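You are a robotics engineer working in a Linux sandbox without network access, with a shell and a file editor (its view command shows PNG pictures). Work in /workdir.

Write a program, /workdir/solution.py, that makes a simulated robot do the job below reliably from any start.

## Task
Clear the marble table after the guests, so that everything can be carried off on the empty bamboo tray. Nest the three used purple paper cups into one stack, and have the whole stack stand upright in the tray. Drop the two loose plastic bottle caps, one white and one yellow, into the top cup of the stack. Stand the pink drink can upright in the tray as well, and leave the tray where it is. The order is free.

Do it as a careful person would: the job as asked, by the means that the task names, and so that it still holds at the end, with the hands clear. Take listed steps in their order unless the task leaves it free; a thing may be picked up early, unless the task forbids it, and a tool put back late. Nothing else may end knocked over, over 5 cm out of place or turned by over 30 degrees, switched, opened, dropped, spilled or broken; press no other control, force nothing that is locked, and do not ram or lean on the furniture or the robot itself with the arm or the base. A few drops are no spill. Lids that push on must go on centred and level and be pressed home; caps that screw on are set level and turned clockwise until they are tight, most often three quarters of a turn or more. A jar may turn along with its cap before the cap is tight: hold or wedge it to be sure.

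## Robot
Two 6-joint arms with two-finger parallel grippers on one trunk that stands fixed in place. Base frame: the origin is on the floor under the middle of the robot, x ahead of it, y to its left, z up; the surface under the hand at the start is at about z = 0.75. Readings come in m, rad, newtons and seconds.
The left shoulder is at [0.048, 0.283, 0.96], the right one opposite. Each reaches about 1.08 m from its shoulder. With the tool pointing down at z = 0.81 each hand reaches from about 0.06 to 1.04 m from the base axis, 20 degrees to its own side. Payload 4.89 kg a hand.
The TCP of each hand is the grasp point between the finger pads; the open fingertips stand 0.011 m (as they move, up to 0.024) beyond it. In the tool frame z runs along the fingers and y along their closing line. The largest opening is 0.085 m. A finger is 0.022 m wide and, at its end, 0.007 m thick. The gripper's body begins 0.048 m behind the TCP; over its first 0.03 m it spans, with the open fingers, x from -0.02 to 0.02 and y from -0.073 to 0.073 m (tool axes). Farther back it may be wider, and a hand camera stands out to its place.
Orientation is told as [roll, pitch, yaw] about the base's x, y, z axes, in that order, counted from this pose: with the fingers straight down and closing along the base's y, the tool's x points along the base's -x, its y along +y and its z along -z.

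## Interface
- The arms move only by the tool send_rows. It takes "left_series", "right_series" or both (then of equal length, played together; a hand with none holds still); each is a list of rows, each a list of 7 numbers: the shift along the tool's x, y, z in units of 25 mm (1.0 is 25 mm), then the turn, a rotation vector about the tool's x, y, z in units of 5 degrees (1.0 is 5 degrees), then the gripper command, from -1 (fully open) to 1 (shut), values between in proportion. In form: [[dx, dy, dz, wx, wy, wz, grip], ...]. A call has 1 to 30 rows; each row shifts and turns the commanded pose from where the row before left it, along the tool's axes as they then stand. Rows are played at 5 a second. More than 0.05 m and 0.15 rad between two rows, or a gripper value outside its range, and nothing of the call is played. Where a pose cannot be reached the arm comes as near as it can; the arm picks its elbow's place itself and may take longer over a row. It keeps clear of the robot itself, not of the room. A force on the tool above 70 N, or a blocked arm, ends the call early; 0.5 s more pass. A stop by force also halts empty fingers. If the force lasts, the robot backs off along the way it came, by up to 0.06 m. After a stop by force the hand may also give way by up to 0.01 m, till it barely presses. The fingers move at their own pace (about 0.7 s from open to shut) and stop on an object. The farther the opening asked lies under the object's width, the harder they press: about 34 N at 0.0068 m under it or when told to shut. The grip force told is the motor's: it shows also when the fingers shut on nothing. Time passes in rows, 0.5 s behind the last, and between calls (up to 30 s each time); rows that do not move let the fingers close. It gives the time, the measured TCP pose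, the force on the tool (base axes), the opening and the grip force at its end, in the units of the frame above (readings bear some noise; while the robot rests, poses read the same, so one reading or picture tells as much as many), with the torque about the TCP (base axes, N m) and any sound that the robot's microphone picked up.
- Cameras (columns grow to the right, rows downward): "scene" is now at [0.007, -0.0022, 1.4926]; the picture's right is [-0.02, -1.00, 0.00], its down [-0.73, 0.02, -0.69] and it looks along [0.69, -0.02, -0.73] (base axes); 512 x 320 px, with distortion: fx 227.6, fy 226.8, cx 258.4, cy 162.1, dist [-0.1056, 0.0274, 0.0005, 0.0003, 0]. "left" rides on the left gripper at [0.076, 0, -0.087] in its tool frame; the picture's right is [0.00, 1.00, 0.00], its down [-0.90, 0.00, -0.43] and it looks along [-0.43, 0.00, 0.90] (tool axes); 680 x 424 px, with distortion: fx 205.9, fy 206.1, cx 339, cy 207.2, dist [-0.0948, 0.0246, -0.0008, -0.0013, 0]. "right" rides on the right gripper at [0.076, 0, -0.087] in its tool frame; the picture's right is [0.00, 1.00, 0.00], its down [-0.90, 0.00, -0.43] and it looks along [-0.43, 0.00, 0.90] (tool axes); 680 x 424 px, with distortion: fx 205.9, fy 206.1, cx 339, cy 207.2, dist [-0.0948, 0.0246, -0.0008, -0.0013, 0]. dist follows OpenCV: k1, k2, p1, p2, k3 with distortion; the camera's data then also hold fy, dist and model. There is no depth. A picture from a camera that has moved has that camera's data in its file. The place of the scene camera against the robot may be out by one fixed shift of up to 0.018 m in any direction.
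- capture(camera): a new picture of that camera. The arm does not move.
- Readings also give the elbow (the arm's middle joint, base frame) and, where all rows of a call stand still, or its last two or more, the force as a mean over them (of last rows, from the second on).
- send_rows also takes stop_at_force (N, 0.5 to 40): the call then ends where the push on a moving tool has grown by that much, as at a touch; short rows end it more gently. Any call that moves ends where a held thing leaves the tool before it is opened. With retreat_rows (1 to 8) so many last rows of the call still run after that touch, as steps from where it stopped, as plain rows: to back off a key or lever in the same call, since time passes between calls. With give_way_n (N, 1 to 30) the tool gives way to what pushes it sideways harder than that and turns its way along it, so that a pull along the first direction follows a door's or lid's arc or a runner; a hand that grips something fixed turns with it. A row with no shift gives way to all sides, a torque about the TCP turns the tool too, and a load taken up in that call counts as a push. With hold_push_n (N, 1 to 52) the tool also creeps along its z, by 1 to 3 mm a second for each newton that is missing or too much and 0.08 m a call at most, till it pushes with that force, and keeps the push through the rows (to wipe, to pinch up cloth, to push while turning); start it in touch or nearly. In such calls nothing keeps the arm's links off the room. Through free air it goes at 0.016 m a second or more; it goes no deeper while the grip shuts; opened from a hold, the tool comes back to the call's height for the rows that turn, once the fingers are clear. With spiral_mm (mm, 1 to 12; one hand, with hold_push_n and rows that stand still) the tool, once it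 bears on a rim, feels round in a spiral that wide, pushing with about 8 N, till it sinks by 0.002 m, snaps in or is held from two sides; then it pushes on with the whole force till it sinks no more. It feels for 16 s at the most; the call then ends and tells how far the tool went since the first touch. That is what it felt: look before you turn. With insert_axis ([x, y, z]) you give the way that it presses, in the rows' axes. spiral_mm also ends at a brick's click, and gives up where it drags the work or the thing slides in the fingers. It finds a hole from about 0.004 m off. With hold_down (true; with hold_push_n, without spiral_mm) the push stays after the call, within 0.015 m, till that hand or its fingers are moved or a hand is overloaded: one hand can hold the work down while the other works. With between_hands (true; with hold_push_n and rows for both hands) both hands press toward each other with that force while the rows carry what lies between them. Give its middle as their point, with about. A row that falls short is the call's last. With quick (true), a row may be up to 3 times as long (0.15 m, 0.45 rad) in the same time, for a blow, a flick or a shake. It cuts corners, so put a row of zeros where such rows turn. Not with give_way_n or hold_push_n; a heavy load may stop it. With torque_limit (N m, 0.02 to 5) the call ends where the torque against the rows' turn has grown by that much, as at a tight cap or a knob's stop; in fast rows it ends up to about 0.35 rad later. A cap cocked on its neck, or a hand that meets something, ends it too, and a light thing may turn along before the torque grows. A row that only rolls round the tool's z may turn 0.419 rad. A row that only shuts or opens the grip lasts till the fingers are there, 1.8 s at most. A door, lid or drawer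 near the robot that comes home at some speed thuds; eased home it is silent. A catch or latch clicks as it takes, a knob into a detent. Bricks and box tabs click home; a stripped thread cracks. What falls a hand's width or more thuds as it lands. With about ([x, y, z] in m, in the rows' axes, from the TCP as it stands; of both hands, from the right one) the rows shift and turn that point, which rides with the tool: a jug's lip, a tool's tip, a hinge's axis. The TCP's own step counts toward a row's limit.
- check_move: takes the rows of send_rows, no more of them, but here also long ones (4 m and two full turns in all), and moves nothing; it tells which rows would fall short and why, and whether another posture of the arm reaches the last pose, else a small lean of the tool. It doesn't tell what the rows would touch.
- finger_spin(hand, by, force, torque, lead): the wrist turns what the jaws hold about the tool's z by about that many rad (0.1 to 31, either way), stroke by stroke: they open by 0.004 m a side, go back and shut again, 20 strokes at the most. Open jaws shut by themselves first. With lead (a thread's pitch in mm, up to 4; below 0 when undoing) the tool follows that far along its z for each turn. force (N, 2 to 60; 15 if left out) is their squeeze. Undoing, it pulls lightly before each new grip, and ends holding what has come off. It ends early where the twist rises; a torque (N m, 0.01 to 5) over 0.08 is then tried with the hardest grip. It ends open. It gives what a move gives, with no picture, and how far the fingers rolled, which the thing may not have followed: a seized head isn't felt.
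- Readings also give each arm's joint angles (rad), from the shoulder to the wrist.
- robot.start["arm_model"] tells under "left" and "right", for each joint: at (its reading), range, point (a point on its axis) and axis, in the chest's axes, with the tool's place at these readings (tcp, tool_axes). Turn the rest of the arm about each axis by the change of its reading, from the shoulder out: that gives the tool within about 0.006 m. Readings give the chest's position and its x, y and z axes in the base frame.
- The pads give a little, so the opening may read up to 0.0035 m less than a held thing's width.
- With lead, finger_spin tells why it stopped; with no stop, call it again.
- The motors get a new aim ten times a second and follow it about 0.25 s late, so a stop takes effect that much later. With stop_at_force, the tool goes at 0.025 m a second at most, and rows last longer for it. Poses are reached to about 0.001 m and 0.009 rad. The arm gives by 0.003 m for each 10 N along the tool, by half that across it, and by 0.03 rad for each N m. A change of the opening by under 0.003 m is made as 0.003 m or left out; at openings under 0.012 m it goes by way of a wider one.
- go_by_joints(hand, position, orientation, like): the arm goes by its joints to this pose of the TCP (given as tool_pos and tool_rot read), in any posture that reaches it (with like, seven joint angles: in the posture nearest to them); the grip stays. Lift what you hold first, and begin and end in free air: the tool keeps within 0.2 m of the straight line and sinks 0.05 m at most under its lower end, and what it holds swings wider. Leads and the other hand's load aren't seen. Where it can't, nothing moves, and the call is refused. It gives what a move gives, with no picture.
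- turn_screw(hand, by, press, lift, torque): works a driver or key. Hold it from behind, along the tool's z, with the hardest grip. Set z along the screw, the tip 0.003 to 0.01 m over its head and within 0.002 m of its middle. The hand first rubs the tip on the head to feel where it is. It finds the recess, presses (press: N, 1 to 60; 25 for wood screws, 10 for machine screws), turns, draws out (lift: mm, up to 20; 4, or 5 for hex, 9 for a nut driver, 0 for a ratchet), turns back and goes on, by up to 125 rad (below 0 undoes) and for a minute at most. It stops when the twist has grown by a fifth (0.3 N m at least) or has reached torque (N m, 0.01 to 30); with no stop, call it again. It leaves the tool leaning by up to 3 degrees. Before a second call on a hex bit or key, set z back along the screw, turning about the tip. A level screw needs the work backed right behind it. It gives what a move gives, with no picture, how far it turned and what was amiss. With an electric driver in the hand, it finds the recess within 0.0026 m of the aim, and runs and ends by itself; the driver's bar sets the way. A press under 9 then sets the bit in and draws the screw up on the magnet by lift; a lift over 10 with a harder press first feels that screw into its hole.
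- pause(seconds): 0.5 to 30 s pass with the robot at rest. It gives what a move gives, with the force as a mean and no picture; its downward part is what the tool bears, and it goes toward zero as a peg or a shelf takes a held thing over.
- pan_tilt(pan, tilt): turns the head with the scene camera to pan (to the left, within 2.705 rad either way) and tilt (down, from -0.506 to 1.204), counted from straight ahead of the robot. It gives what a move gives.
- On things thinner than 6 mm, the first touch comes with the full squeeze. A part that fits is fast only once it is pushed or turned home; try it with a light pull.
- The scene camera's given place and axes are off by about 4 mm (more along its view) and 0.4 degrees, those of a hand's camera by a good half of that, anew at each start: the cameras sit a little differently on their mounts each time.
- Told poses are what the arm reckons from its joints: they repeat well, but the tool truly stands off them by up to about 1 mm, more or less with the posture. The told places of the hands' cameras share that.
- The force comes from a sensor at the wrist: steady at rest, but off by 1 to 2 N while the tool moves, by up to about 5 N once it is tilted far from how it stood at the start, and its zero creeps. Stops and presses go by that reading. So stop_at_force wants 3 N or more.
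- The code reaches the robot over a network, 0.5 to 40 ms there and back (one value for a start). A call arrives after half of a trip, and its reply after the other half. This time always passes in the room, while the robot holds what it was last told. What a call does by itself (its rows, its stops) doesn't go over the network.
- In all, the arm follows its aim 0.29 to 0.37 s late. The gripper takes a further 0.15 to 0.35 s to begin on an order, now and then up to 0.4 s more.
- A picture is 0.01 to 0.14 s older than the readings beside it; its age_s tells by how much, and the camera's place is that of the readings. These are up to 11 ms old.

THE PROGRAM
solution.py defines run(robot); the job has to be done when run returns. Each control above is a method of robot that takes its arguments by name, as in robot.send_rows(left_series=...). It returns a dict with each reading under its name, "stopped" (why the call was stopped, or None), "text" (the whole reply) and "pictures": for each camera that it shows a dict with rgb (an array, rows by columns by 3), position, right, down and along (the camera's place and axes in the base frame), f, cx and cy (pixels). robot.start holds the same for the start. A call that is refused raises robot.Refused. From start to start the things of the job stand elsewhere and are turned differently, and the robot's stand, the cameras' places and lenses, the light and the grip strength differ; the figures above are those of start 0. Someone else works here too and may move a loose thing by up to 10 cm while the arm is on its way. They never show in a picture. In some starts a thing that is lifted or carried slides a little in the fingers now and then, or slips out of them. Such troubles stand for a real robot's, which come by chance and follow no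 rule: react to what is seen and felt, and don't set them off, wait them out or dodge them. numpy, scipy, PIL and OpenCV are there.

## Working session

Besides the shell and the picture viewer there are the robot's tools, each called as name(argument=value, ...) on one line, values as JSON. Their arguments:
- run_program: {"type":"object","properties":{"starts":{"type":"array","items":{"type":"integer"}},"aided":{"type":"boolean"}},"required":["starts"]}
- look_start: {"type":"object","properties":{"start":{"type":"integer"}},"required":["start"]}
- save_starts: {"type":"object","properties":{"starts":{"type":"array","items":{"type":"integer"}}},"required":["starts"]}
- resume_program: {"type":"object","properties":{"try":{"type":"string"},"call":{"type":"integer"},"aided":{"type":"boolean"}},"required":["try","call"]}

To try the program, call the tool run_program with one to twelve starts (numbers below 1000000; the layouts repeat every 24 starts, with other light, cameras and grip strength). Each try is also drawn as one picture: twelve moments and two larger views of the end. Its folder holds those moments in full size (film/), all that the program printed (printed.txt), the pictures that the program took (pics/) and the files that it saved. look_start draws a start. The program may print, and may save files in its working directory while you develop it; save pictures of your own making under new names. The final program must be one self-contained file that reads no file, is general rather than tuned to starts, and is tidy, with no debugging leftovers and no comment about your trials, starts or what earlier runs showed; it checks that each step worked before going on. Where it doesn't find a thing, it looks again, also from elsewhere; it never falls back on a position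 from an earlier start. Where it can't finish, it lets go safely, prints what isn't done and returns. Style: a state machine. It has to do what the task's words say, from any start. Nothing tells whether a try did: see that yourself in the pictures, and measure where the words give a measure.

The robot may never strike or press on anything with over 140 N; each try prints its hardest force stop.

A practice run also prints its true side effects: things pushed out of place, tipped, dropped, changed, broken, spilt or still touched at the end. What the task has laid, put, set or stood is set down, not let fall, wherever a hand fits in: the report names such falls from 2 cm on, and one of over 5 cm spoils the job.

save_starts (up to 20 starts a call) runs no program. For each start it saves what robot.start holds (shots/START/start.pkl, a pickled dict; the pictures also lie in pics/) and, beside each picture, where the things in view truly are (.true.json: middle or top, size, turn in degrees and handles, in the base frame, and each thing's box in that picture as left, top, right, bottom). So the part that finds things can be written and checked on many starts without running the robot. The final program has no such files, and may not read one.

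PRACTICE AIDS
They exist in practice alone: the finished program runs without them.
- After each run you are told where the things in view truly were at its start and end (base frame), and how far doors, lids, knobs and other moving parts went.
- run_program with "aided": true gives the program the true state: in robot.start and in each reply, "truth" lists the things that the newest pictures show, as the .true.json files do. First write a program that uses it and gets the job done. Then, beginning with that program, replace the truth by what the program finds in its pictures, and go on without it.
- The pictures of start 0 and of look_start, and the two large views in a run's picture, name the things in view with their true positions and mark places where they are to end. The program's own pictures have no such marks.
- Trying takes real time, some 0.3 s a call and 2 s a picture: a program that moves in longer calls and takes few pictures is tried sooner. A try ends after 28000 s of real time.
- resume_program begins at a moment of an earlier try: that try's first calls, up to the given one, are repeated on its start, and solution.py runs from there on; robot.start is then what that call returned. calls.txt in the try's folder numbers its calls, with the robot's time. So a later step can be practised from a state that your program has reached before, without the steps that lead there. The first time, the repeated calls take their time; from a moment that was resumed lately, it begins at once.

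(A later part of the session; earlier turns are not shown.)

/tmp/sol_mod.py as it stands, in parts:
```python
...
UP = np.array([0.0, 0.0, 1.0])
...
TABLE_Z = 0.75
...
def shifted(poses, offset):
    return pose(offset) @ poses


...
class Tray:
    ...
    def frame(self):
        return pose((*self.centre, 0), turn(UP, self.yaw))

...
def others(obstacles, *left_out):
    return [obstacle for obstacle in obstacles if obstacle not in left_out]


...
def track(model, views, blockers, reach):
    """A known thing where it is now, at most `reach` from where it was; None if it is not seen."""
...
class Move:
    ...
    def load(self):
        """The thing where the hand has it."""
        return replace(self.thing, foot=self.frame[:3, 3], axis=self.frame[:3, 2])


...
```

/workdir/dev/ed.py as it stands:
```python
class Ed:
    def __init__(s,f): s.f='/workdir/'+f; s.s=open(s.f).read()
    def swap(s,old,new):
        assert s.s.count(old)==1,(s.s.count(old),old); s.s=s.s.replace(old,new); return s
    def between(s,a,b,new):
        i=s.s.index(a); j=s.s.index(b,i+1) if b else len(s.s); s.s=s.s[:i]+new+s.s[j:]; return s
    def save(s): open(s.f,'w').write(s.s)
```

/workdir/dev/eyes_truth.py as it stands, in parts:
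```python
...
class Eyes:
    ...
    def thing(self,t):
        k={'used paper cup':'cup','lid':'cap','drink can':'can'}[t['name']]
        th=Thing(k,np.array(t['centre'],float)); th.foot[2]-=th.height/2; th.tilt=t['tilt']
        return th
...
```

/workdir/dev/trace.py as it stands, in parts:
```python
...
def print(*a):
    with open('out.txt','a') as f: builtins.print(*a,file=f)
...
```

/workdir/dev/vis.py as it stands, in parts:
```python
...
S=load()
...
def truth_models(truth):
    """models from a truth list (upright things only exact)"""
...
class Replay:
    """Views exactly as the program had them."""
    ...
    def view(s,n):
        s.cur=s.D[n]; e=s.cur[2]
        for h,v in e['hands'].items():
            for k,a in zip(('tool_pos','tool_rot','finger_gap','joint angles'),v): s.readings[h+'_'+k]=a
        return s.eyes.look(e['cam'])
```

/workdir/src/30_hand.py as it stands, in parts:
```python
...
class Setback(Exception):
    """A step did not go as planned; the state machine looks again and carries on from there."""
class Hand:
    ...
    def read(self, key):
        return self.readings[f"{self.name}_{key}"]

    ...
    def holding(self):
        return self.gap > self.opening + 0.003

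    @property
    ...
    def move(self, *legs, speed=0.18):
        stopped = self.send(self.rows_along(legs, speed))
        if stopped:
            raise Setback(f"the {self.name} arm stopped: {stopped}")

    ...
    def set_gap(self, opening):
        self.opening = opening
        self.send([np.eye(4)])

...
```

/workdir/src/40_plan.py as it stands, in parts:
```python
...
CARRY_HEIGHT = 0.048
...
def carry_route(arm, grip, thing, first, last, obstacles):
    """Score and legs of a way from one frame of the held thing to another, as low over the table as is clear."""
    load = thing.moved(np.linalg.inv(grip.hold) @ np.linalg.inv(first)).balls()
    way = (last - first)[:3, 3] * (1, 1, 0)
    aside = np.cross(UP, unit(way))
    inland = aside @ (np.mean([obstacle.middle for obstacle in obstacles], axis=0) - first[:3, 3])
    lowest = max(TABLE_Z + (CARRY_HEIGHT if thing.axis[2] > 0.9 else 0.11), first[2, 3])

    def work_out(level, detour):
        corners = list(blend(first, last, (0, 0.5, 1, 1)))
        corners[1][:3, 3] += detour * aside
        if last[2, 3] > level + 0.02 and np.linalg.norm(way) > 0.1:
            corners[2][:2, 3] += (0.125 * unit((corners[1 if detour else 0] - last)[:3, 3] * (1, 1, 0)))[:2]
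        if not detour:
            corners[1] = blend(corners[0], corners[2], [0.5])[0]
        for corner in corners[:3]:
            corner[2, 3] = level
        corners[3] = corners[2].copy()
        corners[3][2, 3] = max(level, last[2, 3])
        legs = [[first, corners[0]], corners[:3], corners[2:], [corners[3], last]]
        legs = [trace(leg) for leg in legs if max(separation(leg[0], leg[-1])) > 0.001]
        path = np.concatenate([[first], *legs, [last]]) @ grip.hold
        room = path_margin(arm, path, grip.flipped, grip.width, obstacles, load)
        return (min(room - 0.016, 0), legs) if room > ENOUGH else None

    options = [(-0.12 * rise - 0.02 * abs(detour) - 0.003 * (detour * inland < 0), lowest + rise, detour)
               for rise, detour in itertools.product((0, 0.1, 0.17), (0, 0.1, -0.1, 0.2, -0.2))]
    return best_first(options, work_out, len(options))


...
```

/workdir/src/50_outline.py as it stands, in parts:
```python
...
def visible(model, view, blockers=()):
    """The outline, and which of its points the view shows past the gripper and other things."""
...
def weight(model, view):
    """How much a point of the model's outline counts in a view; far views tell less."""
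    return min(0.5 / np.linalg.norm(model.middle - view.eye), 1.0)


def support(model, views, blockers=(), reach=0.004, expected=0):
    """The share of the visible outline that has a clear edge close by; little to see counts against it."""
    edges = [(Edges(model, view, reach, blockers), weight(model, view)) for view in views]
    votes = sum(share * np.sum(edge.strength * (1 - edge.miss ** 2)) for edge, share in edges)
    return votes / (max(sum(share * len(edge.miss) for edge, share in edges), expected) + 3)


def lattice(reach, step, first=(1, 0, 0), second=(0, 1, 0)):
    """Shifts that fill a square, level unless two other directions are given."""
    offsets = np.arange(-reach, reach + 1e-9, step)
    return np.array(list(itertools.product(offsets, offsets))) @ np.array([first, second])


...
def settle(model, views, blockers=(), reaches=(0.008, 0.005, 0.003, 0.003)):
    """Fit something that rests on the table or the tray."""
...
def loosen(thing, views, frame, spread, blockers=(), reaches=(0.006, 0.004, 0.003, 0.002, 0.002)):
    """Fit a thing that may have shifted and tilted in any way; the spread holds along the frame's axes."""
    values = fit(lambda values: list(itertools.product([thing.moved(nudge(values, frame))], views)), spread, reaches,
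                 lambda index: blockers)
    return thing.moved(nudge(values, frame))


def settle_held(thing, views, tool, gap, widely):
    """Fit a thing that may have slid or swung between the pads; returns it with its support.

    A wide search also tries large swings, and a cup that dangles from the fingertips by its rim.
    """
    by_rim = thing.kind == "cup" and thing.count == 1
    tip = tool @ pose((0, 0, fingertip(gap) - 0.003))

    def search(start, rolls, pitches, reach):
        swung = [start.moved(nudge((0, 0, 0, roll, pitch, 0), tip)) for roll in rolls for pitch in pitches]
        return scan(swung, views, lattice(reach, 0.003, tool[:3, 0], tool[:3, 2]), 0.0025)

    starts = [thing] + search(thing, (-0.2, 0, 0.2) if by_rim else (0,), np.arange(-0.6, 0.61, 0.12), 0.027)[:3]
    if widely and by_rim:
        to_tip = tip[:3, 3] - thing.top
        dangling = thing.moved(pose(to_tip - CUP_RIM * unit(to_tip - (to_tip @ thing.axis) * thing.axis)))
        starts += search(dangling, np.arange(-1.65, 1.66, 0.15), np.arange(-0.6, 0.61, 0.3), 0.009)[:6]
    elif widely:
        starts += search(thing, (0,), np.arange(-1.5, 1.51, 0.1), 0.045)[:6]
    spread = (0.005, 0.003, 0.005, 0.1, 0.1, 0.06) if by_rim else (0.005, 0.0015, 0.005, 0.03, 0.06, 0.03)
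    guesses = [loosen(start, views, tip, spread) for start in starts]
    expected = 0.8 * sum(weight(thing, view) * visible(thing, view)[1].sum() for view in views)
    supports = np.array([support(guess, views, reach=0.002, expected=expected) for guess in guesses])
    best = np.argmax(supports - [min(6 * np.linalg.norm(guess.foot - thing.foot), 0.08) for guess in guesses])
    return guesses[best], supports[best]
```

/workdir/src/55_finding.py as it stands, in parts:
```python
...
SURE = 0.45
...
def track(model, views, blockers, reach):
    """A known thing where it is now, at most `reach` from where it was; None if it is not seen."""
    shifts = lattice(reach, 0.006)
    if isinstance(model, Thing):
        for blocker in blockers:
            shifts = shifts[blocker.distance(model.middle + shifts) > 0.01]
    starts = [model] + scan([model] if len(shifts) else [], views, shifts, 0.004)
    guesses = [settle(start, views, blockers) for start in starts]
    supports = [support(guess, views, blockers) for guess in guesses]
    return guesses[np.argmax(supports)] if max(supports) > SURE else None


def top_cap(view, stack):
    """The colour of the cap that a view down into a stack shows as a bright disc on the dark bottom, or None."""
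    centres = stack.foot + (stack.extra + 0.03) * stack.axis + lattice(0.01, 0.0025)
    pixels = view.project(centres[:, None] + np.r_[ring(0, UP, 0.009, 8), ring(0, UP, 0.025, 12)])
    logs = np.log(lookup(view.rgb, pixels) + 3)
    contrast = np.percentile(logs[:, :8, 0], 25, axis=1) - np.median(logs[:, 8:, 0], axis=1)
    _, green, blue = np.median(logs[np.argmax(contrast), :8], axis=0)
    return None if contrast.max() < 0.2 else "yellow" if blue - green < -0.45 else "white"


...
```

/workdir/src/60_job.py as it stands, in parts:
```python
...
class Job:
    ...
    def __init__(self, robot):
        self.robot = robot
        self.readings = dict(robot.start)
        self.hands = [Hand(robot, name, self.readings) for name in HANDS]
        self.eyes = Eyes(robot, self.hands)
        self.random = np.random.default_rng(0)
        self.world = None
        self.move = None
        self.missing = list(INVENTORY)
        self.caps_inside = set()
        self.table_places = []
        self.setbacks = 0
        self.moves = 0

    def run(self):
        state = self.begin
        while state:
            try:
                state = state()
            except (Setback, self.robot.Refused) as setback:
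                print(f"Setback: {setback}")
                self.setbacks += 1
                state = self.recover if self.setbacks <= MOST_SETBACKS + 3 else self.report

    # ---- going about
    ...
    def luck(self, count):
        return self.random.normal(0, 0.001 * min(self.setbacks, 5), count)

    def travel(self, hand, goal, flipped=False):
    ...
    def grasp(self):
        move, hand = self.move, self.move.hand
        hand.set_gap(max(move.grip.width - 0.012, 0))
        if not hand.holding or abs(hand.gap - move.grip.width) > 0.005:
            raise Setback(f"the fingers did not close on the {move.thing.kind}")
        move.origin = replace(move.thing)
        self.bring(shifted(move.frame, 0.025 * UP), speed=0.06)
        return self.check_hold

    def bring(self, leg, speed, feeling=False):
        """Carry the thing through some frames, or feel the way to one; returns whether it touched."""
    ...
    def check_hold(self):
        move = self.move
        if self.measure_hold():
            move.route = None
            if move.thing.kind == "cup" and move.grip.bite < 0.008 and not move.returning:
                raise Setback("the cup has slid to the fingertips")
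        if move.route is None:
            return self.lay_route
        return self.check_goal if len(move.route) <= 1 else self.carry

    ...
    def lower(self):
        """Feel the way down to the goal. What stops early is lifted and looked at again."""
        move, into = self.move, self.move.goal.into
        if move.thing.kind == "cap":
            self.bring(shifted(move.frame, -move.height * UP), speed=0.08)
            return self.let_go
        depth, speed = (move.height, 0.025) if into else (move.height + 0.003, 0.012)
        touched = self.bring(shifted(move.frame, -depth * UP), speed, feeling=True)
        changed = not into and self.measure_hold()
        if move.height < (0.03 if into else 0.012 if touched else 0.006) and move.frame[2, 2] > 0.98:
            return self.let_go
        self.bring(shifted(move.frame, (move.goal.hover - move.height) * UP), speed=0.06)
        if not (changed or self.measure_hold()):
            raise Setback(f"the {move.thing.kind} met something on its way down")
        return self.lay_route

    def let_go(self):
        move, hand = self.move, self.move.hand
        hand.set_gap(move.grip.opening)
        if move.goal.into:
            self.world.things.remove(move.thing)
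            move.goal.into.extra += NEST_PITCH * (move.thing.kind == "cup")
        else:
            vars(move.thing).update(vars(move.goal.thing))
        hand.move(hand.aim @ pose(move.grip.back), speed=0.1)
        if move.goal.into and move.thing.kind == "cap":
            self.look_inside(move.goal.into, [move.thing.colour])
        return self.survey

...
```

```bash
cd /workdir && python - <<'EOF'
import sys; sys.path.insert(0,'dev')
from ed import Ed
e=Ed('src/30_hand.py')
e.swap('''        return self.gap > self.opening + 0.003
''','''        """Whether something keeps the fingers apart or, if it gives like a cup's body, pushes back at them."""
        return self.gap > self.opening + 0.003 or (self.opening > 0 and self.read("grasp_force") > 2.0)
''')
e.save()
e=Ed('src/60_job.py')
e.swap('''        if not hand.holding or abs(hand.gap - move.grip.width) > 0.005:
''','''        give = 0.012 if move.thing.kind == "cup" else 0.005
        if not (hand.holding and -give < hand.gap - move.grip.width < 0.005):
''')
e.swap('''            if move.thing.kind == "cup" and move.grip.bite < 0.008 and not move.returning:
                raise Setback("the cup has slid to the fingertips")
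''','''            least_bite = 0.018 if move.frame[2, 3] < TABLE_Z + 0.1 else 0.008
            if move.thing.kind == "cup" and move.grip.bite < least_bite and not move.returning:
                raise Setback("the cup has slid toward the fingertips")
''')
e.swap('''        self.setbacks = 0
        self.moves = 0
''','''        self.setbacks = 0
        self.retries = 0
        self.moves = 0
''')
e.swap('''                self.setbacks += 1
''','''                self.setbacks += 1
                self.retries += 1
''')
e.swap('''        return self.random.normal(0, 0.001 * min(self.setbacks, 5), count)
''','''        """Noise for the choice of a grip, so that what keeps failing is tried in another way."""
        return self.random.normal(0, np.interp(self.retries, (1, 5), (0, 0.012)), count)
''')
e.swap('''        hand.set_gap(move.grip.opening)
        if move.goal.into:
''','''        hand.set_gap(move.grip.opening)
        self.retries *= move.returning
        if move.goal.into:
''')
e.save()
e=Ed('src/40_plan.py')
e.swap('''    lowest = max(TABLE_Z + (CARRY_HEIGHT if thing.axis[2] > 0.9 else 0.11), first[2, 3])
''','''    height = 0.11 if thing.axis[2] < 0.9 else CARRY_HEIGHT if np.linalg.norm(way) > 0.03 else 0.025
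    lowest = max(TABLE_Z + height, first[2, 3])
''')
e.save()
EOF
sed -i 's/s.rd\[h+._finger_gap.\]=s.gap\[h\];/& s.rd[h+"_grasp_force"]=0.0;/' dev/ksim.py
./build.sh dev; cat dev/held_data.py dev/t_h5.py
```

```text
from vis import *
NAMES={'cup':'used paper cup','can':'drink can'}
def held_cases(run):
    R=Replay(run); out=[]
    for m in re.finditer(r"#(\d+) (check_hold|lower) \S+ \('(cup|cupx2|cupx3|can)', (\[.*?\]), (\d+)\)",R.out):
        n=int(m.group(1)); kind=m.group(3)[:3]; cnt=int(m.group(3)[4:] or 1); mid=np.array(eval(m.group(4)))
        sc=None
        if n not in R.D: continue
        if R.D[n][2]['cam']=='scene': sc=n; n-=1
        if n not in R.D or R.D[n][2]['tag']!=m.group(2): continue
        e=R.D[n][2]
        if sc is None and n+3 in R.D and R.D[n+3][2]['tag']=='check_goal' and R.D[n+3][2]['t']==e['t']: sc=n+3
        ts=[t for t in e['truth'] if t['name']==NAMES[kind] and 'centre' in t]
        if sc: ts+=[t for t in R.D[sc][2]['truth'] if t['name']==NAMES[kind] and 'centre' in t]
        if not ts: continue
        t=min(ts,key=lambda t:np.linalg.norm(t['centre']-mid))
        if t['tilt']>1 or np.linalg.norm(t['centre']-mid)>0.014: continue
        th=S.Thing(kind,np.array(t['centre'],float)); th.foot[2]-=th.height/2-0.0005; th.extra=0.0155*(cnt-1)
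        vs=[R.view(n)]+([R.view(sc)] if sc else [])
        out.append(dict(name=f'{run}#{n}',tag=m.group(2),views=[replace(v,rgb=np.clip(v.rgb,0,255).round().astype(np.uint8)) for v in vs],thing=th,tool=tool_of(e),gap=e['gap']))
    return out
def all_held():
    out=[]
    for r in sorted(glob.glob('/workdir/runs/0[1-9]*')):
        f='/tmp/held_%s.pkl'%os.path.basename(r)
        if not os.path.exists(f): pickle.dump(held_cases(os.path.basename(r)),open(f,'wb'))
        out+=pickle.load(open(f,'rb'))
    return out
def views_of(c): return [replace(v,rgb=v.rgb.astype(np.float32)) for v in c['views']]
if __name__=='__main__':
    import collections
    C=all_held(); print(collections.Counter((c['thing'].kind,c['thing'].count,c['tag'],len(c['views'])) for c in C))
import os; os.environ['OMP_NUM_THREADS']=os.environ['OPENBLAS_NUM_THREADS']='1'
from held_data import *
from multiprocessing import Pool
cv2.setNumThreads(1)
np.set_printoptions(precision=1,suppress=True,linewidth=170)
C=[c for c in all_held() if c['tag']=='check_hold']
exec(os.environ.get('PATCH',''))
def one(i):
    c=C[i]; th=c['thing']; vs=views_of(c); rng=np.random.default_rng(i); res=[]
    tip=c['tool']@S.pose((0,0,S.fingertip(c['gap'])-0.003))
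    for mode in (0,1):
        d=np.zeros(6)
        if mode: d[[0,2]]=rng.uniform(-0.008,0.008,2); d[4]=rng.uniform(-0.15,0.15)
        exp=th.moved(S.nudge(d,tip))
        g,s=S.settle_held(exp,vs,c['tool'],c['gap'],False)
        e=(g.foot-th.foot)*1000
        res.append((np.hypot(*e[:2]),abs(e[2]),np.degrees(np.arccos(min(1,g.axis[2]))),s))
    return res
if __name__=='__main__':
    with Pool(2) as p: R=np.array(p.map(one,range(len(C))))
    keys=[(c['thing'].kind,c['thing'].count,len(c['views'])) for c in C]
    for k in sorted(set(keys)):
        a=R[[q==k for q in keys]]
        print(k,len(a),*['| xy %s z %s tilt %s sup %s'%(*[np.percentile(a[:,m,j],[50,90,100]) for j in range(3)],np.percentile(a[:,m,3]*100,[0,50]).astype(int)) for m in (0,1)])
    if len(sys.argv)>1:
        ims=[]
        for i in np.argsort(-R[:,:,:3].max((1,2)))[:8]:
            c=C[i]; print(c['name'],keys[i],R[i].ravel()); vs=views_of(c)
            g,s=S.settle_held(c['thing'],vs,c['tool'],c['gap'],False); ims.append(crop(vs[0],[g],g,340,reach=0.002))
        sheet(ims,4)
```

resume_program(try="013_start44", call=84, aided=true)

```text
start 44: the program ran to its end; ended at 441 s after 254 calls; force stops 0; side effects: none; picture: runs/015_start44/film.png
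truly, at the start (base frame, m): used paper cup middle [0.763, 0.112, 0.827], turned 135.0 degrees; used paper cup middle [0.673, -0.353, 0.827], turned 110.0 degrees; cup far top [0.763, 0.112, 0.759], turned 135.0 degrees; used paper cup middle [0.659, -0.051, 0.827], turned -178.0 degrees; bamboo tray top [1.028, 0.231, 0.756], turned -35.0 degrees; lid middle [0.549, -0.3, 0.757], turned -90.0 degrees; cup right top [0.673, -0.353, 0.759], turned 110.0 degrees; lid middle [0.569, 0.14, 0.757], turned -90.0 degrees; drink can middle [0.64, 0.482, 0.807], turned 59.0 degrees
truly, at the end (base frame, m): used paper cup middle [0.985, 0.295, 0.852], turned 134.0 degrees; cup near top [0.985, 0.295, 0.765], turned -164.0 degrees; used paper cup middle [0.985, 0.295, 0.865], turned 27.0 degrees; cup far top [0.985, 0.295, 0.783], turned 134.0 degrees; used paper cup middle [0.985, 0.295, 0.833], turned -164.0 degrees; bamboo tray top [1.028, 0.231, 0.756], turned -35.0 degrees; cup right top [0.985, 0.295, 0.796], turned 27.0 degrees; drink can middle [1.016, 0.2, 0.813], turned 24.0 degrees
['Setback: the left arm stopped: stopped in row 7 (left hand): the held thing left the tool; the commanded pose is now the measured one', 'Done.']
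```

```bash
cd /workdir && cut -c1-170 runs/015_start44/out.txt
```

```text
keys True
 150.9 #16 begin (5.6s) ('cupx2', [0.656, -0.052, 0.828], 0)err[-2.0, 0.0, 1.0]/0 ('can', [0.638, 0.481, 0.808], 0)err[-2.0, -1.0, 0.0]/0 ('yellow', [0.568, 0.14, 0.758],
 160.2 #21 survey (1.4s) ('cupx2', [0.658, -0.053, 0.828], 0)err[0.0, -1.0, 1.0]/0 ('can', [0.64, 0.48, 0.808], 0)err[0.0, -2.0, 0.0]/0 ('yellow', [0.569, 0.139, 0.758], 
 160.2 #21 choose (0.0s) ('cup', [0.669, -0.338, 0.788], 84) right spin 0 flipped False cost 0.000
 172.3 #27 approach (0.1s) ('cup', [0.668, -0.337, 0.788], 84) err[0.0, 1.0, 2.0]/85
    grip 28 right asked 0.0592 gap 0.0609 force 5.1
 175.3 #29 grasp (0.0s) ('cup', [0.668, -0.337, 0.813], 84) gap 0.0605 bite 0.110 err[0.0, 1.0, 27.0]/85
      held 2 True 0.59 ('cup', [0.665, -0.336, 0.807], 85)
 175.3 #31 check_hold (1.1s) ('cup', [0.665, -0.336, 0.807], 85) gap 0.0605 bite 0.108 err[-5.0, 2.0, -2.0]/85
 175.3 #31 lay_route (0.0s) goal ('cup', [0.669, -0.338, 0.828], 0) room 0.030 legs 5
      held 2 True 0.57 ('cup', [0.667, -0.337, 0.866], 84)
 178.0 #34 check_hold (1.1s) ('cup', [0.665, -0.336, 0.867], 85) gap 0.0605 bite 0.108 err[-4.0, 2.0, -3.0]/85
      held 1 False 0.57 ('cup', [0.63, -0.349, 0.887], 65)
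      held 2 True 0.71 ('cup', [0.63, -0.344, 0.892], 68)
 182.0 #37 check_hold (1.2s) ('cup', [0.63, -0.346, 0.89], 67) gap 0.0605 bite 0.108 err[-3.0, 3.0, -2.0]/67
 186.0 #39 check_hold (0.2s) ('cup', [0.631, -0.337, 0.924], 34) gap 0.0605 bite 0.108 err[0.0, 3.0, -2.0]/35
      held 1 False 0.61 ('cup', [0.668, -0.338, 0.94], 3)
      held 2 True 0.68 ('cup', [0.668, -0.337, 0.94], 2)
 189.1 #42 check_hold (1.1s) ('cup', [0.669, -0.338, 0.938], 0) gap 0.0605 bite 0.108 err[2.0, 1.0, -6.0]/0
 189.1 #45 check_goal (0.1s) ('tray', [1.026, 0.229], 145) -> carry
      held 2 True 0.71 ('cup', [0.665, -0.337, 0.857], 0)
 192.1 #48 check_hold (1.2s) ('cup', [0.665, -0.337, 0.857], 0) gap 0.0605 bite 0.112 err[-2.0, 2.0, -2.0]/0 CHANGED
 192.1 #48 lay_route (0.0s) goal ('cup', [0.669, -0.338, 0.828], 0) room 0.030 legs 2
      held 1 False 0.60 ('cup', [0.665, -0.328, 0.863], 8)
      held 2 True 0.68 ('cup', [0.667, -0.336, 0.858], 2)
 194.2 #51 check_hold (1.1s) ('cup', [0.669, -0.338, 0.857], 0) gap 0.0605 bite 0.112 err[-2.0, 0.0, -2.0]/1
 194.2 #54 check_goal (0.1s) ('tray', [1.026, 0.229], 145) -> carry
      held 1 False 0.58 ('cup', [0.668, -0.336, 0.853], 1)
      held 2 True 0.71 ('cup', [0.668, -0.338, 0.853], 1)
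 196.3 #57 check_hold (1.1s) ('cup', [0.669, -0.338, 0.852], 0) gap 0.0605 bite 0.112 err[-2.0, 0.0, -2.0]/1
 196.3 #60 check_goal (0.1s) ('tray', [1.026, 0.229], 145) -> lower
    feel 61 False [-1.5, -1.0, 1.9]
      held 1 False 0.62 ('cup', [0.667, -0.34, 0.826], 1)
      held 2 True 0.68 ('cup', [0.669, -0.337, 0.826], 1)
 200.7 #63 lower (1.2s) ('cup', [0.669, -0.338, 0.824], 0) gap 0.0605 bite 0.112 err[-3.0, 1.0, -4.0]/0
    grip 64 right asked 0.0850 gap 0.0853 force 0.1
 205.0 #65 let_go (0.0s) in set()
 213.8 #70 survey (0.9s) ('cupx2', [0.658, -0.053, 0.828], 0)err[-0.0, -1.0, 1.0]/0 ('cup', [0.673, -0.337, 0.828], 0)err[-0.0, 1.0, 1.0]/0 ('can', [0.64, 0.48, 0.808], 0
 213.8 #70 choose (0.0s) ('cup', [0.673, -0.337, 0.828], 0) right spin 0 flipped False cost 0.000
 223.5 #76 approach (0.2s) ('cup', [0.674, -0.338, 0.828], 0) err[1.0, -0.0, 1.0]/0
    grip 77 right asked 0.0000 gap 0.0051 force 38.7
 226.7 #78 grasp (0.0s) ('cup', [0.674, -0.338, 0.852], 0) gap 0.0051 bite 0.027 err[1.0, -0.0, 25.0]/0
 226.7 #79 check_hold (0.2s) ('cup', [0.674, -0.338, 0.852], 0) gap 0.0051 bite 0.027 err[-1.0, -1.0, 0.0]/0
 226.7 #79 lay_route (0.0s) goal ('cup', [0.658, -0.053, 0.876], 0) room 0.030 legs 5
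 228.2 #81 check_hold (0.2s) ('cup', [0.674, -0.338, 0.876], 0) gap 0.0051 bite 0.027 err[-1.0, -1.0, -0.0]/0
 230.2 #83 check_hold (0.2s) ('cup', [0.67, -0.258, 0.876], 0) gap 0.0051 bite 0.027 err[-0.0, -1.0, 1.0]/0
 232.3 #85 check_hold (0.2s) ('cup', [0.665, -0.177, 0.876], 0) gap 0.0051 bite 0.027 err[-1.0, -0.0, -0.0]/0
 235.0 #87 check_hold (0.2s) ('cup', [0.665, -0.177, 1.037], 0) gap 0.0051 bite 0.027 err[1.0, -0.0, 0.0]/0
 235.0 #90 check_goal (0.2s) ('cupx2', [0.658, -0.053, 0.828], 0) -> carry
 237.7 #92 check_hold (0.2s) ('cup', [0.658, -0.053, 1.037], 0) gap 0.0051 bite 0.027 err[1.0, -1.0, 0.0]/0
 237.7 #95 check_goal (0.2s) ('cupx2', [0.658, -0.053, 0.828], 0) -> lower
    feel 96 False [0.3, 0.7, 0.8]
    feel 97 False [0.5, 0.6, 0.4]
 246.1 #97 lower (0.0s) ('cup', [0.658, -0.053, 0.876], 0) gap 0.0051 bite 0.027 err[-0.0, -1.0, 30.0]/0
    grip 98 right asked 0.0340 gap 0.0340 force 0.0
 249.1 #99 let_go (0.0s) in set()
 254.5 #104 survey (0.8s) ('cupx3', [0.659, -0.052, 0.828], 0)err[1.0, -0.0, 1.0]/0 ('can', [0.64, 0.481, 0.808], 0)err[0.0, -1.0, 0.0]/0 ('white', [0.549, -0.298, 0.758]
 254.5 #104 choose (1.9s) ('can', [0.64, 0.481, 0.808], 0) left spin 29 flipped False cost 0.000
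 267.2 #110 approach (0.1s) ('can', [0.642, 0.481, 0.808], 0) err[2.0, -1.0, 0.0]/0
    grip 111 left asked 0.0535 gap 0.0653 force 42.0
 270.1 #112 grasp (0.0s) ('can', [0.642, 0.481, 0.833], 0) gap 0.0653 bite 0.088 err[2.0, -1.0, 26.0]/0
 270.1 #113 check_hold (0.1s) ('can', [0.642, 0.481, 0.833], 0) gap 0.0653 bite 0.088 err[2.0, -1.0, -0.0]/0
 270.1 #113 lay_route (0.7s) goal ('can', [1.017, 0.199, 0.814], 0) room 0.017 legs 4
 272.1 #115 check_hold (0.1s) ('can', [0.642, 0.481, 0.856], 0) gap 0.0653 bite 0.088 err[2.0, -1.0, -0.0]/0
 274.6 #117 check_hold (0.1s) ('can', [0.767, 0.387, 0.856], 0) gap 0.0653 bite 0.088 err[2.0, -2.0, -0.0]/0
    STOP 118 send_rows stopped in row 7 (left hand): the held thing left the tool; the commanded pose is now the measured one
Setback: the left arm stopped: stopped in row 7 (left hand): the held thing left the tool; the commanded pose is now the measured one
    grip 119 left asked 0.0850 gap 0.0853 force 0.0
 279.9 #120 recover (0.0s) 
 285.8 #125 survey (0.7s) ('cupx3', [0.658, -0.052, 0.828], 0)err[0.0, 0.0, 1.0]/0 ('can', [0.805, 0.359, 0.808], 0)err[-0.0, -1.0, 0.0]/0 ('white', [0.549, -0.298, 0.758
 285.8 #125 choose (1.4s) ('can', [0.805, 0.359, 0.808], 0) left spin 0 flipped False cost 0.000
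 297.6 #131 approach (0.1s) ('can', [0.807, 0.358, 0.808], 0) err[2.0, -2.0, 0.0]/0
    grip 132 left asked 0.0535 gap 0.0656 force 42.0
 300.6 #133 grasp (0.0s) ('can', [0.807, 0.358, 0.833], 0) gap 0.0656 bite 0.088 err[2.0, -2.0, 26.0]/0
 300.6 #134 check_hold (0.1s) ('can', [0.807, 0.358, 0.833], 0) gap 0.0656 bite 0.088 err[2.0, -1.0, 1.0]/0
 300.6 #134 lay_route (0.6s) goal ('can', [1.017, 0.199, 0.813], 0) room 0.017 legs 3
 302.5 #136 check_hold (0.1s) ('can', [0.807, 0.358, 0.855], 0) gap 0.0656 bite 0.088 err[2.0, -1.0, 1.0]/0
 304.9 #138 check_hold (0.1s) ('can', [0.912, 0.279, 0.856], 0) gap 0.0656 bite 0.088 err[3.0, -0.0, 1.0]/0
 304.9 #141 check_goal (0.1s) ('tray', [1.026, 0.23], 145) -> carry
 307.4 #143 check_hold (0.1s) ('can', [1.017, 0.199, 0.855], 0) gap 0.0656 bite 0.088 err[3.0, -1.0, 0.0]/0
 307.4 #146 check_goal (0.1s) ('tray', [1.026, 0.23], 145) -> lower
    feel 147 True [1.8, 1.3, -2.0]
 312.3 #148 lower (0.1s) ('can', [1.017, 0.199, 0.814], 0) gap 0.0656 bite 0.088 err[2.0, -1.0, 0.0]/0
    grip 149 left asked 0.0850 gap 0.0853 force 0.0
 315.7 #150 let_go (0.0s) in set()
 322.1 #155 survey (0.5s) ('cupx3', [0.658, -0.052, 0.828], 0)err[0.0, 0.0, 1.0]/0 ('can', [1.015, 0.199, 0.814], 0)err[-1.0, -1.0, 1.0]/0 ('white', [0.549, -0.298, 0.758
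 322.1 #155 choose (0.0s) ('white', [0.549, -0.298, 0.758], 0) right spin 0 flipped False cost 0.000
 331.6 #161 approach (0.1s) ('white', [0.549, -0.3, 0.758], 0) err[0.0, 0.0, 0.0]/0
    grip 162 right asked 0.0285 gap 0.0405 force 42.4
 334.6 #163 grasp (0.0s) ('white', [0.549, -0.3, 0.782], 0) gap 0.0405 bite 0.153 err[0.0, 0.0, 25.0]/0
 334.6 #163 check_hold (0.0s) ('white', [0.549, -0.3, 0.782], 0) gap 0.0405 bite 0.153 err[0.0, 0.0, 25.0]/0
 334.6 #163 lay_route (0.0s) goal ('cap', [0.658, -0.052, 0.953], 0) room 0.030 legs 4
 335.8 #164 check_hold (0.0s) ('white', [0.549, -0.3, 0.805], 0) gap 0.0405 bite 0.153 err[0.0, 0.0, 48.0]/0
 338.2 #165 check_hold (0.0s) ('white', [0.608, -0.166, 0.805], 0) gap 0.0405 bite 0.153 err[59.0, 134.0, 48.0]/0
 340.6 #166 check_hold (0.0s) ('white', [0.608, -0.166, 0.973], 0) gap 0.0405 bite 0.153 err[59.0, 134.0, 216.0]/0
 340.6 #169 check_goal (0.2s) ('cupx3', [0.658, -0.052, 0.828], 0) -> carry
 343.1 #170 check_hold (0.0s) ('white', [0.658, -0.052, 0.973], 0) gap 0.0405 bite 0.153 err[50.0, 117.0, -1.0]/0
 343.1 #173 check_goal (0.2s) ('cupx3', [0.658, -0.052, 0.828], 0) -> lower
 344.8 #174 lower (0.0s) ('white', [0.658, -0.052, 0.953], 0) gap 0.0405 bite 0.153 err[-1.0, 3.0, -20.0]/0
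    grip 175 right asked 0.0680 gap 0.0683 force 0.1
 349.2 #178 let_go (0.1s) in {'white'}
 354.7 #183 survey (0.4s) ('cupx3', [0.658, -0.053, 0.828], 0)err[0.0, -1.0, 1.0]/0 ('can', [1.015, 0.198, 0.814], 0)err[-1.0, -2.0, 1.0]/0 ('yellow', [0.569, 0.138, 0.75
 354.7 #183 choose (0.0s) ('yellow', [0.569, 0.138, 0.758], 0) left spin 345 flipped False cost 0.000
 364.2 #189 approach (0.1s) ('yellow', [0.568, 0.139, 0.758], 0) err[-1.0, -1.0, 0.0]/0
    grip 190 left asked 0.0285 gap 0.0405 force 41.5
 367.2 #191 grasp (0.0s) ('yellow', [0.568, 0.139, 0.782], 0) gap 0.0405 bite 0.153 err[-1.0, -1.0, 25.0]/0
 367.2 #191 check_hold (0.0s) ('yellow', [0.568, 0.139, 0.782], 0) gap 0.0405 bite 0.153 err[-1.0, -1.0, 25.0]/0
 367.2 #191 lay_route (0.0s) goal ('cap', [0.658, -0.053, 0.953], 0) room 0.030 legs 5
 368.4 #192 check_hold (0.0s) ('yellow', [0.568, 0.139, 0.805], 0) gap 0.0405 bite 0.153 err[-1.0, -1.0, 48.0]/0
 370.4 #193 check_hold (0.0s) ('yellow', [0.586, 0.1, 0.805], 0) gap 0.0405 bite 0.153 err[17.0, -40.0, 48.0]/0
 372.4 #194 check_hold (0.0s) ('yellow', [0.605, 0.06, 0.806], 0) gap 0.0405 bite 0.153 err[36.0, -80.0, 49.0]/0
 374.8 #195 check_hold (0.0s) ('yellow', [0.605, 0.06, 0.973], 0) gap 0.0405 bite 0.153 err[36.0, -80.0, 216.0]/0
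 374.8 #198 check_goal (0.2s) ('cupx3', [0.658, -0.053, 0.828], 0) -> carry
 377.3 #199 check_hold (0.0s) ('yellow', [0.658, -0.053, 0.973], 0) gap 0.0405 bite 0.153 err[53.0, -114.0, -1.0]/0
 377.3 #202 check_goal (0.2s) ('cupx3', [0.658, -0.053, 0.828], 0) -> lower
 378.9 #203 lower (0.0s) ('yellow', [0.658, -0.053, 0.953], 0) gap 0.0405 bite 0.153 err[0.0, 0.0, -21.0]/0
    grip 204 left asked 0.0680 gap 0.0680 force 0.1
 384.4 #207 let_go (0.1s) in {'white', 'yellow'}
 390.2 #212 survey (0.4s) ('cupx3', [0.658, -0.052, 0.828], 0)err[0.0, -0.0, 1.0]/0 ('can', [1.015, 0.199, 0.814], 0)err[-1.0, -1.0, 1.0]/0 ('tray', [1.026, 0.229], 146) 
 390.2 #212 choose (0.1s) ('cupx3', [0.658, -0.052, 0.828], 0) left spin 330 flipped True cost 0.000
 407.6 #220 approach (0.2s) ('cupx3', [0.659, -0.054, 0.828], 0) err[1.0, -2.0, 1.0]/0
    grip 221 left asked 0.0592 gap 0.0707 force 42.2
 410.6 #222 grasp (0.0s) ('cupx3', [0.659, -0.054, 0.853], 0) gap 0.0707 bite 0.110 err[1.0, -2.0, -6.0]/0
 410.6 #223 check_hold (0.2s) ('cupx3', [0.659, -0.054, 0.853], 0) gap 0.0707 bite 0.110 err[1.0, -1.0, 1.0]/0
 410.6 #223 lay_route (0.1s) goal ('cupx3', [0.985, 0.294, 0.834], 0) room 0.024 legs 4
 412.1 #225 check_hold (0.2s) ('cupx3', [0.659, -0.054, 0.876], 0) gap 0.0711 bite 0.110 err[0.0, -0.0, 1.0]/0
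 414.7 #227 check_hold (0.2s) ('cupx3', [0.768, 0.062, 0.876], 0) gap 0.0711 bite 0.110 err[1.0, -1.0, 2.0]/0
 417.3 #229 check_hold (0.2s) ('cupx3', [0.877, 0.178, 0.876], 0) gap 0.0707 bite 0.110 err[-0.0, -0.0, 1.0]/0
 417.3 #232 check_goal (0.2s) ('tray', [1.026, 0.229], 146) -> lay_route
 417.3 #232 lay_route (0.1s) goal ('cupx3', [0.985, 0.294, 0.834], 0) room 0.022 legs 1
 420.2 #234 check_hold (0.2s) ('cupx3', [0.985, 0.294, 0.876], 0) gap 0.0707 bite 0.110 err[0.0, -1.0, 2.0]/0
 420.2 #237 check_goal (0.2s) ('tray', [1.026, 0.229], 146) -> lay_route
 420.2 #237 lay_route (0.1s) goal ('cupx3', [0.985, 0.294, 0.834], 0) room 0.024 legs 0
 420.2 #240 check_goal (0.2s) ('tray', [1.026, 0.229], 146) -> lower
    feel 241 True [1.8, 0.3, 2.6]
 425.6 #242 lower (0.2s) ('cupx3', [0.985, 0.294, 0.834], 0) gap 0.0711 bite 0.110 err[0.0, -1.0, 1.0]/0
    grip 243 left asked 0.0850 gap 0.0853 force 0.0
 428.8 #244 let_go (0.0s) in {'white', 'yellow'}
 440.6 #251 survey (0.5s) ('can', [1.014, 0.199, 0.814], 0)err[-2.0, -1.0, 1.0]/0 ('cupx3', [0.982, 0.293, 0.834], 0)err[-3.0, -2.0, 1.0]/0 ('tray', [1.025, 0.229], 145) 
 440.6 #251 choose (0.0s) 
 440.6 #254 finish (0.1s) 
Done.
```

View /workdir/runs/015_start44/film.png

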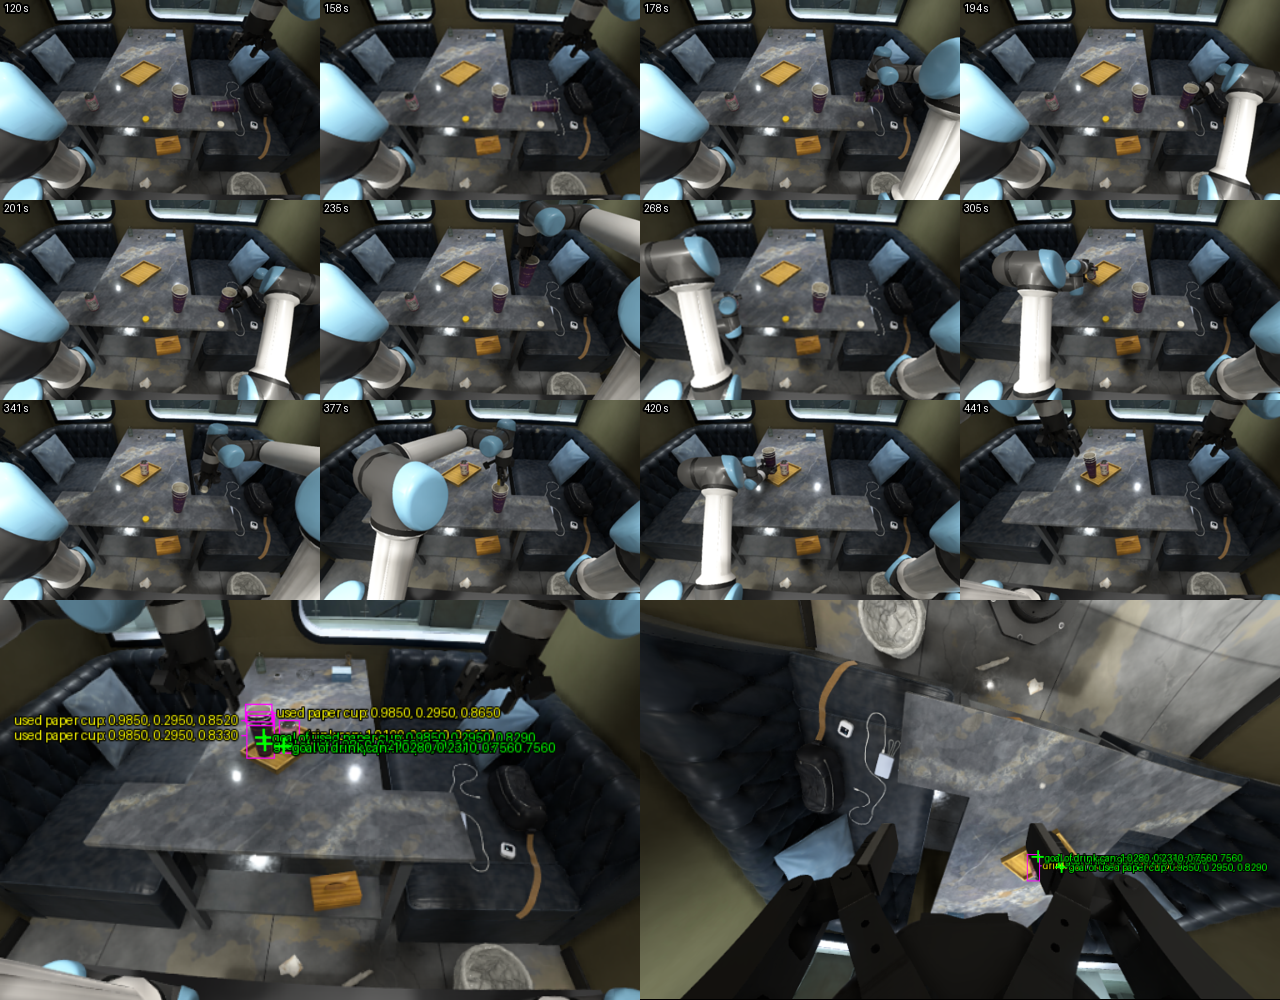

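```bash
cd /workdir/dev && cat > t_appr.py <<'EOF'
import os; os.environ['OMP_NUM_THREADS']=os.environ['OPENBLAS_NUM_THREADS']='1'
from vis import *
from multiprocessing import Pool
cv2.setNumThreads(1)
np.set_printoptions(precision=1,suppress=True,linewidth=170)
def cases(run):
    R=Replay(run); out=[]
    ch=[(int(m[1]),m[2],np.array(eval(m[3])),int(m[4])) for m in re.finditer(r"#(\d+) choose \S+ \('(\w+)', (\[.*?\]), (\d+)\)",R.out)]
    for n,(f,j,e) in R.D.items():
        if e['tag']!='approach': continue
        _,sort,mid,tilt=[c for c in ch if c[0]<n][-1]
        if tilt: continue
        kind='cap' if sort in S.CAP_COLOURS else sort[:3]; cnt=int(sort[4:] or 1) if kind=='cup' else 1
        ms=[m for m in truth_models(e['truth']) if isinstance(m,S.Thing)]
        c=[m for m in ms if m.kind==kind and np.linalg.norm((m.foot-mid)[:2])<0.01 and m.count==cnt]
        if not c: continue
        t=c[0]
        if kind=='cap': t.colour=sort
        prior=replace(t,foot=np.r_[mid[:2],t.foot[2]])
        v=R.view(n)
        out.append(dict(name=f'{run}#{n}',view=replace(v,rgb=np.clip(v.rgb,0,255).round().astype(np.uint8)),truth=t,prior=prior,others=S.others(ms,t)))
    return out
def all_cases():
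    out=[]
    for r in sorted(glob.glob('/workdir/runs/0[1-9]*')):
        f='/tmp/appr_%s.pkl'%os.path.basename(r)
        if not os.path.exists(f): pickle.dump(cases(os.path.basename(r)),open(f,'wb'))
        out+=pickle.load(open(f,'rb'))
    return out
C=all_cases()
exec(os.environ.get('PATCH',''))
def one(i):
    c=C[i]; v=replace(c['view'],rgb=c['view'].rgb.astype(np.float32)); rng=np.random.default_rng(i); res=[np.linalg.norm(c['prior'].foot-c['truth'].foot)*1000]
    for d in (0,0.004,0.008,0.02):
        a=rng.uniform(0,6.3); p=replace(c['prior'],foot=c['prior'].foot+d*np.array([np.cos(a),np.sin(a),0]))
        g=S.track(p,[v],c['others'],0.03)
        res.append(99 if g is None else np.linalg.norm(g.foot-c['truth'].foot)*1000)
    return res
if __name__=='__main__':
    with Pool(2) as p: R=np.array(p.map(one,range(len(C))))
    keys=[(c['truth'].sort,c['truth'].count) for c in C]
    for k in sorted(set(keys)):
        a=R[[q==k for q in keys]]
        print(k,len(a),*[np.percentile(a[:,m],[50,90,97,100]) for m in range(5)])
EOF
time python t_appr.py; time python t_h5.py
```

```text
('can', 1) 94 [1.  2.2 3.2 3.6] [ 1.3  2.1  2.8 12.4] [ 1.3  2.1  2.8 12. ] [ 1.3  2.3  3.8 13.7] [ 1.3  2.4  3.9 12.8]
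('cup', 1) 187 [1.  2.2 2.8 3. ] [0.8 1.5 1.9 2.1] [0.8 1.5 1.9 2.1] [0.8 1.5 1.9 2.1] [0.8 1.5 1.9 2.1]
('cup', 3) 86 [1.  1.4 2.2 3.2] [1.3 2.5 3.2 3.9] [1.2 2.5 3.3 4. ] [1.3 2.4 3.3 4. ] [ 1.3  2.5  3.7 24. ]
('white', 1) 90 [1.4 2.2 3.  3.2] [0.6 1.3 1.6 1.9] [0.6 1.3 1.5 1.8] [0.6 1.3 1.6 1.9] [0.6 1.3 1.6 1.9]
('yellow', 1) 88 [1.4 2.2 2.2 3.2] [0.9 1.8 2.4 3.2] [0.9 1.8 2.4 3.1] [0.9 1.8 2.4 3.2] [0.9 1.8 2.4 3.2]
('can', 1, 1) 102 | xy [2.5 4.8 7.2] z [1.  1.9 4.1] tilt [1.4 3.6 5. ] sup [70 80] | xy [2.7 5.2 8.3] z [1.  2.  7.2] tilt [ 2.2  4.  12.3] sup [69 80]
('can', 1, 2) 108 | xy [2.4 4.8 8.6] z [1.  1.9 3.3] tilt [1.3 3.6 5.4] sup [67 78] | xy [2.9 5.4 8.1] z [1.2 2.  2.9] tilt [ 2.4  3.7 11.2] sup [61 78]
('cup', 1, 1) 288 | xy [1.3 2.2 3.8] z [1.2 2.2 3.3] tilt [0.6 0.9 1.5] sup [74 91] | xy [1.5 2.3 3.6] z [1.2 2.2 3.4] tilt [0.6 0.9 1.4] sup [73 91]
('cup', 1, 2) 191 | xy [1.6 2.4 9.8] z [1.2 2.1 3.3] tilt [0.6 1.1 3.1] sup [68 87] | xy [1.6 2.4 7. ] z [1.2 2.2 3.3] tilt [0.6 1.1 2.1] sup [62 87]
('cup', 3, 1) 105 | xy [1.6 3.3 5.1] z [0.9 1.9 2.9] tilt [0.3 0.7 1.8] sup [65 85] | xy [1.7 3.3 4.7] z [1.  1.9 3.2] tilt [0.3 0.8 1.5] sup [69 85]
('cup', 3, 2) 102 | xy [1.8 3.4 5.1] z [1.2 2.  3.7] tilt [0.3 0.8 1. ] sup [62 83] | xy [1.9 3.4 7.5] z [1.2 2.2 3.2] tilt [0.4 0.8 2.6] sup [50 83]
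real	0m52.262s
user	1m28.463s
sys	0m1.606s

real	4m29.324s
user	8m30.992s
sys	0m2.759s
```

```bash
cd /workdir && python - <<'EOF'
import sys; sys.path.insert(0,'dev')
from ed import Ed
e=Ed('src/50_outline.py')
e.swap('''def lattice(reach''','''def likeliest(known, guesses, views, **options):
    """The known pose or the guess that beats it, with its support; a guess further off needs a little more."""
    guesses = [known, *guesses]
    supports = np.array([support(guess, views, **options) for guess in guesses])
    best = np.argmax(supports - [min(6 * np.linalg.norm(guess.middle - known.middle), 0.08) for guess in guesses])
    return guesses[best], supports[best]


def lattice(reach''')
e.between('''    guesses = [loosen(start, views, tip, spread) for start in starts]''',None,'''    expected = 0.8 * sum(weight(thing, view) * visible(thing, view)[1].sum() for view in views)
    return likeliest(thing, [loosen(start, views, tip, spread) for start in starts], views, reach=0.002, expected=expected)
''')
e.save()
e=Ed('src/55_finding.py')
e.between('''    guesses = [settle(start, views, blockers) for start in starts]''','''

def top_cap''','''    seen, certainty = likeliest(model, [settle(start, views, blockers) for start in starts], views, blockers=blockers)
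    return seen if certainty > SURE else None
''')
e.save()
e=Ed('src/60_job.py')
e.swap('''        depth, speed = (move.height, 0.025) if into else (move.height + 0.003, 0.012)
        touched = self.bring(shifted(move.frame, -depth * UP), speed, feeling=True)
''','''        beyond, speed = (0, 0.025) if into else (0.025 if move.thing.kind == "can" else 0.003, 0.012)
        touched = self.bring(shifted(move.frame, -(move.height + beyond) * UP), speed, feeling=True)
''')
e.save()
EOF
cd dev; python t_appr.py; time python t_h5.py
```

```text
('can', 1) 94 [1.  2.2 3.2 3.6] [1.1 2.  2.4 3.3] [ 1.3  2.1  3.4 12. ] [ 1.3  2.3  3.8 13.7] [ 1.3  2.4  3.9 12.8]
('cup', 1) 187 [1.  2.2 2.8 3. ] [0.8 1.4 1.9 2.2] [0.8 1.5 1.9 2.1] [0.8 1.5 1.9 2.1] [0.8 1.5 1.9 2.1]
('cup', 3) 86 [1.  1.4 2.2 3.2] [1.2 2.2 3.  3.9] [1.2 2.6 3.3 4. ] [1.3 2.4 3.3 4. ] [ 1.3  2.5  3.7 24. ]
('white', 1) 90 [1.4 2.2 3.  3.2] [0.6 1.4 1.6 2.2] [0.6 1.3 1.5 1.8] [0.6 1.3 1.6 1.9] [0.6 1.3 1.6 1.9]
('yellow', 1) 88 [1.4 2.2 2.2 3.2] [1.  1.8 2.4 3.1] [0.9 1.8 2.4 3.1] [0.9 1.8 2.4 3.2] [0.9 1.8 2.4 3.2]
('can', 1, 1) 102 | xy [2.9 5.  7.2] z [1.  1.8 4.1] tilt [2.7 3.7 4.3] sup [70 80] | xy [2.8 5.2 7.7] z [1.  1.9 7.2] tilt [2.2 3.9 7.6] sup [69 80]
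('can', 1, 2) 108 | xy [2.9 4.7 7.7] z [1.  1.8 3.2] tilt [2.4 3.7 5.4] sup [65 78] | xy [2.9 5.4 8.1] z [1.2 1.9 2.9] tilt [ 2.3  3.6 11.2] sup [61 78]
('cup', 1, 1) 288 | xy [1.3 2.2 3.8] z [1.2 2.2 3.3] tilt [0.6 0.9 1.5] sup [74 91] | xy [1.5 2.4 3.6] z [1.2 2.2 3.4] tilt [0.6 0.9 1.4] sup [73 91]
('cup', 1, 2) 191 | xy [1.6 2.5 9.8] z [1.2 2.2 3.7] tilt [0.6 1.1 3.1] sup [68 87] | xy [1.6 2.5 7. ] z [1.2 2.2 3.3] tilt [0.6 1.1 2.1] sup [62 87]
('cup', 3, 1) 105 | xy [1.7 3.3 4.8] z [0.9 1.9 2.9] tilt [0.3 0.7 1.7] sup [65 85] | xy [1.8 3.4 5.5] z [1.  1.9 3.2] tilt [0.4 0.8 1.5] sup [69 85]
('cup', 3, 2) 102 | xy [1.8 3.4 5.1] z [1.2 2.  3.7] tilt [0.4 0.8 1. ] sup [62 83] | xy [1.9 3.5 6.2] z [1.2 2.  3.2] tilt [0.4 0.9 2.9] sup [50 83]
real	3m45.744s
user	7m22.420s
sys	0m1.909s
```

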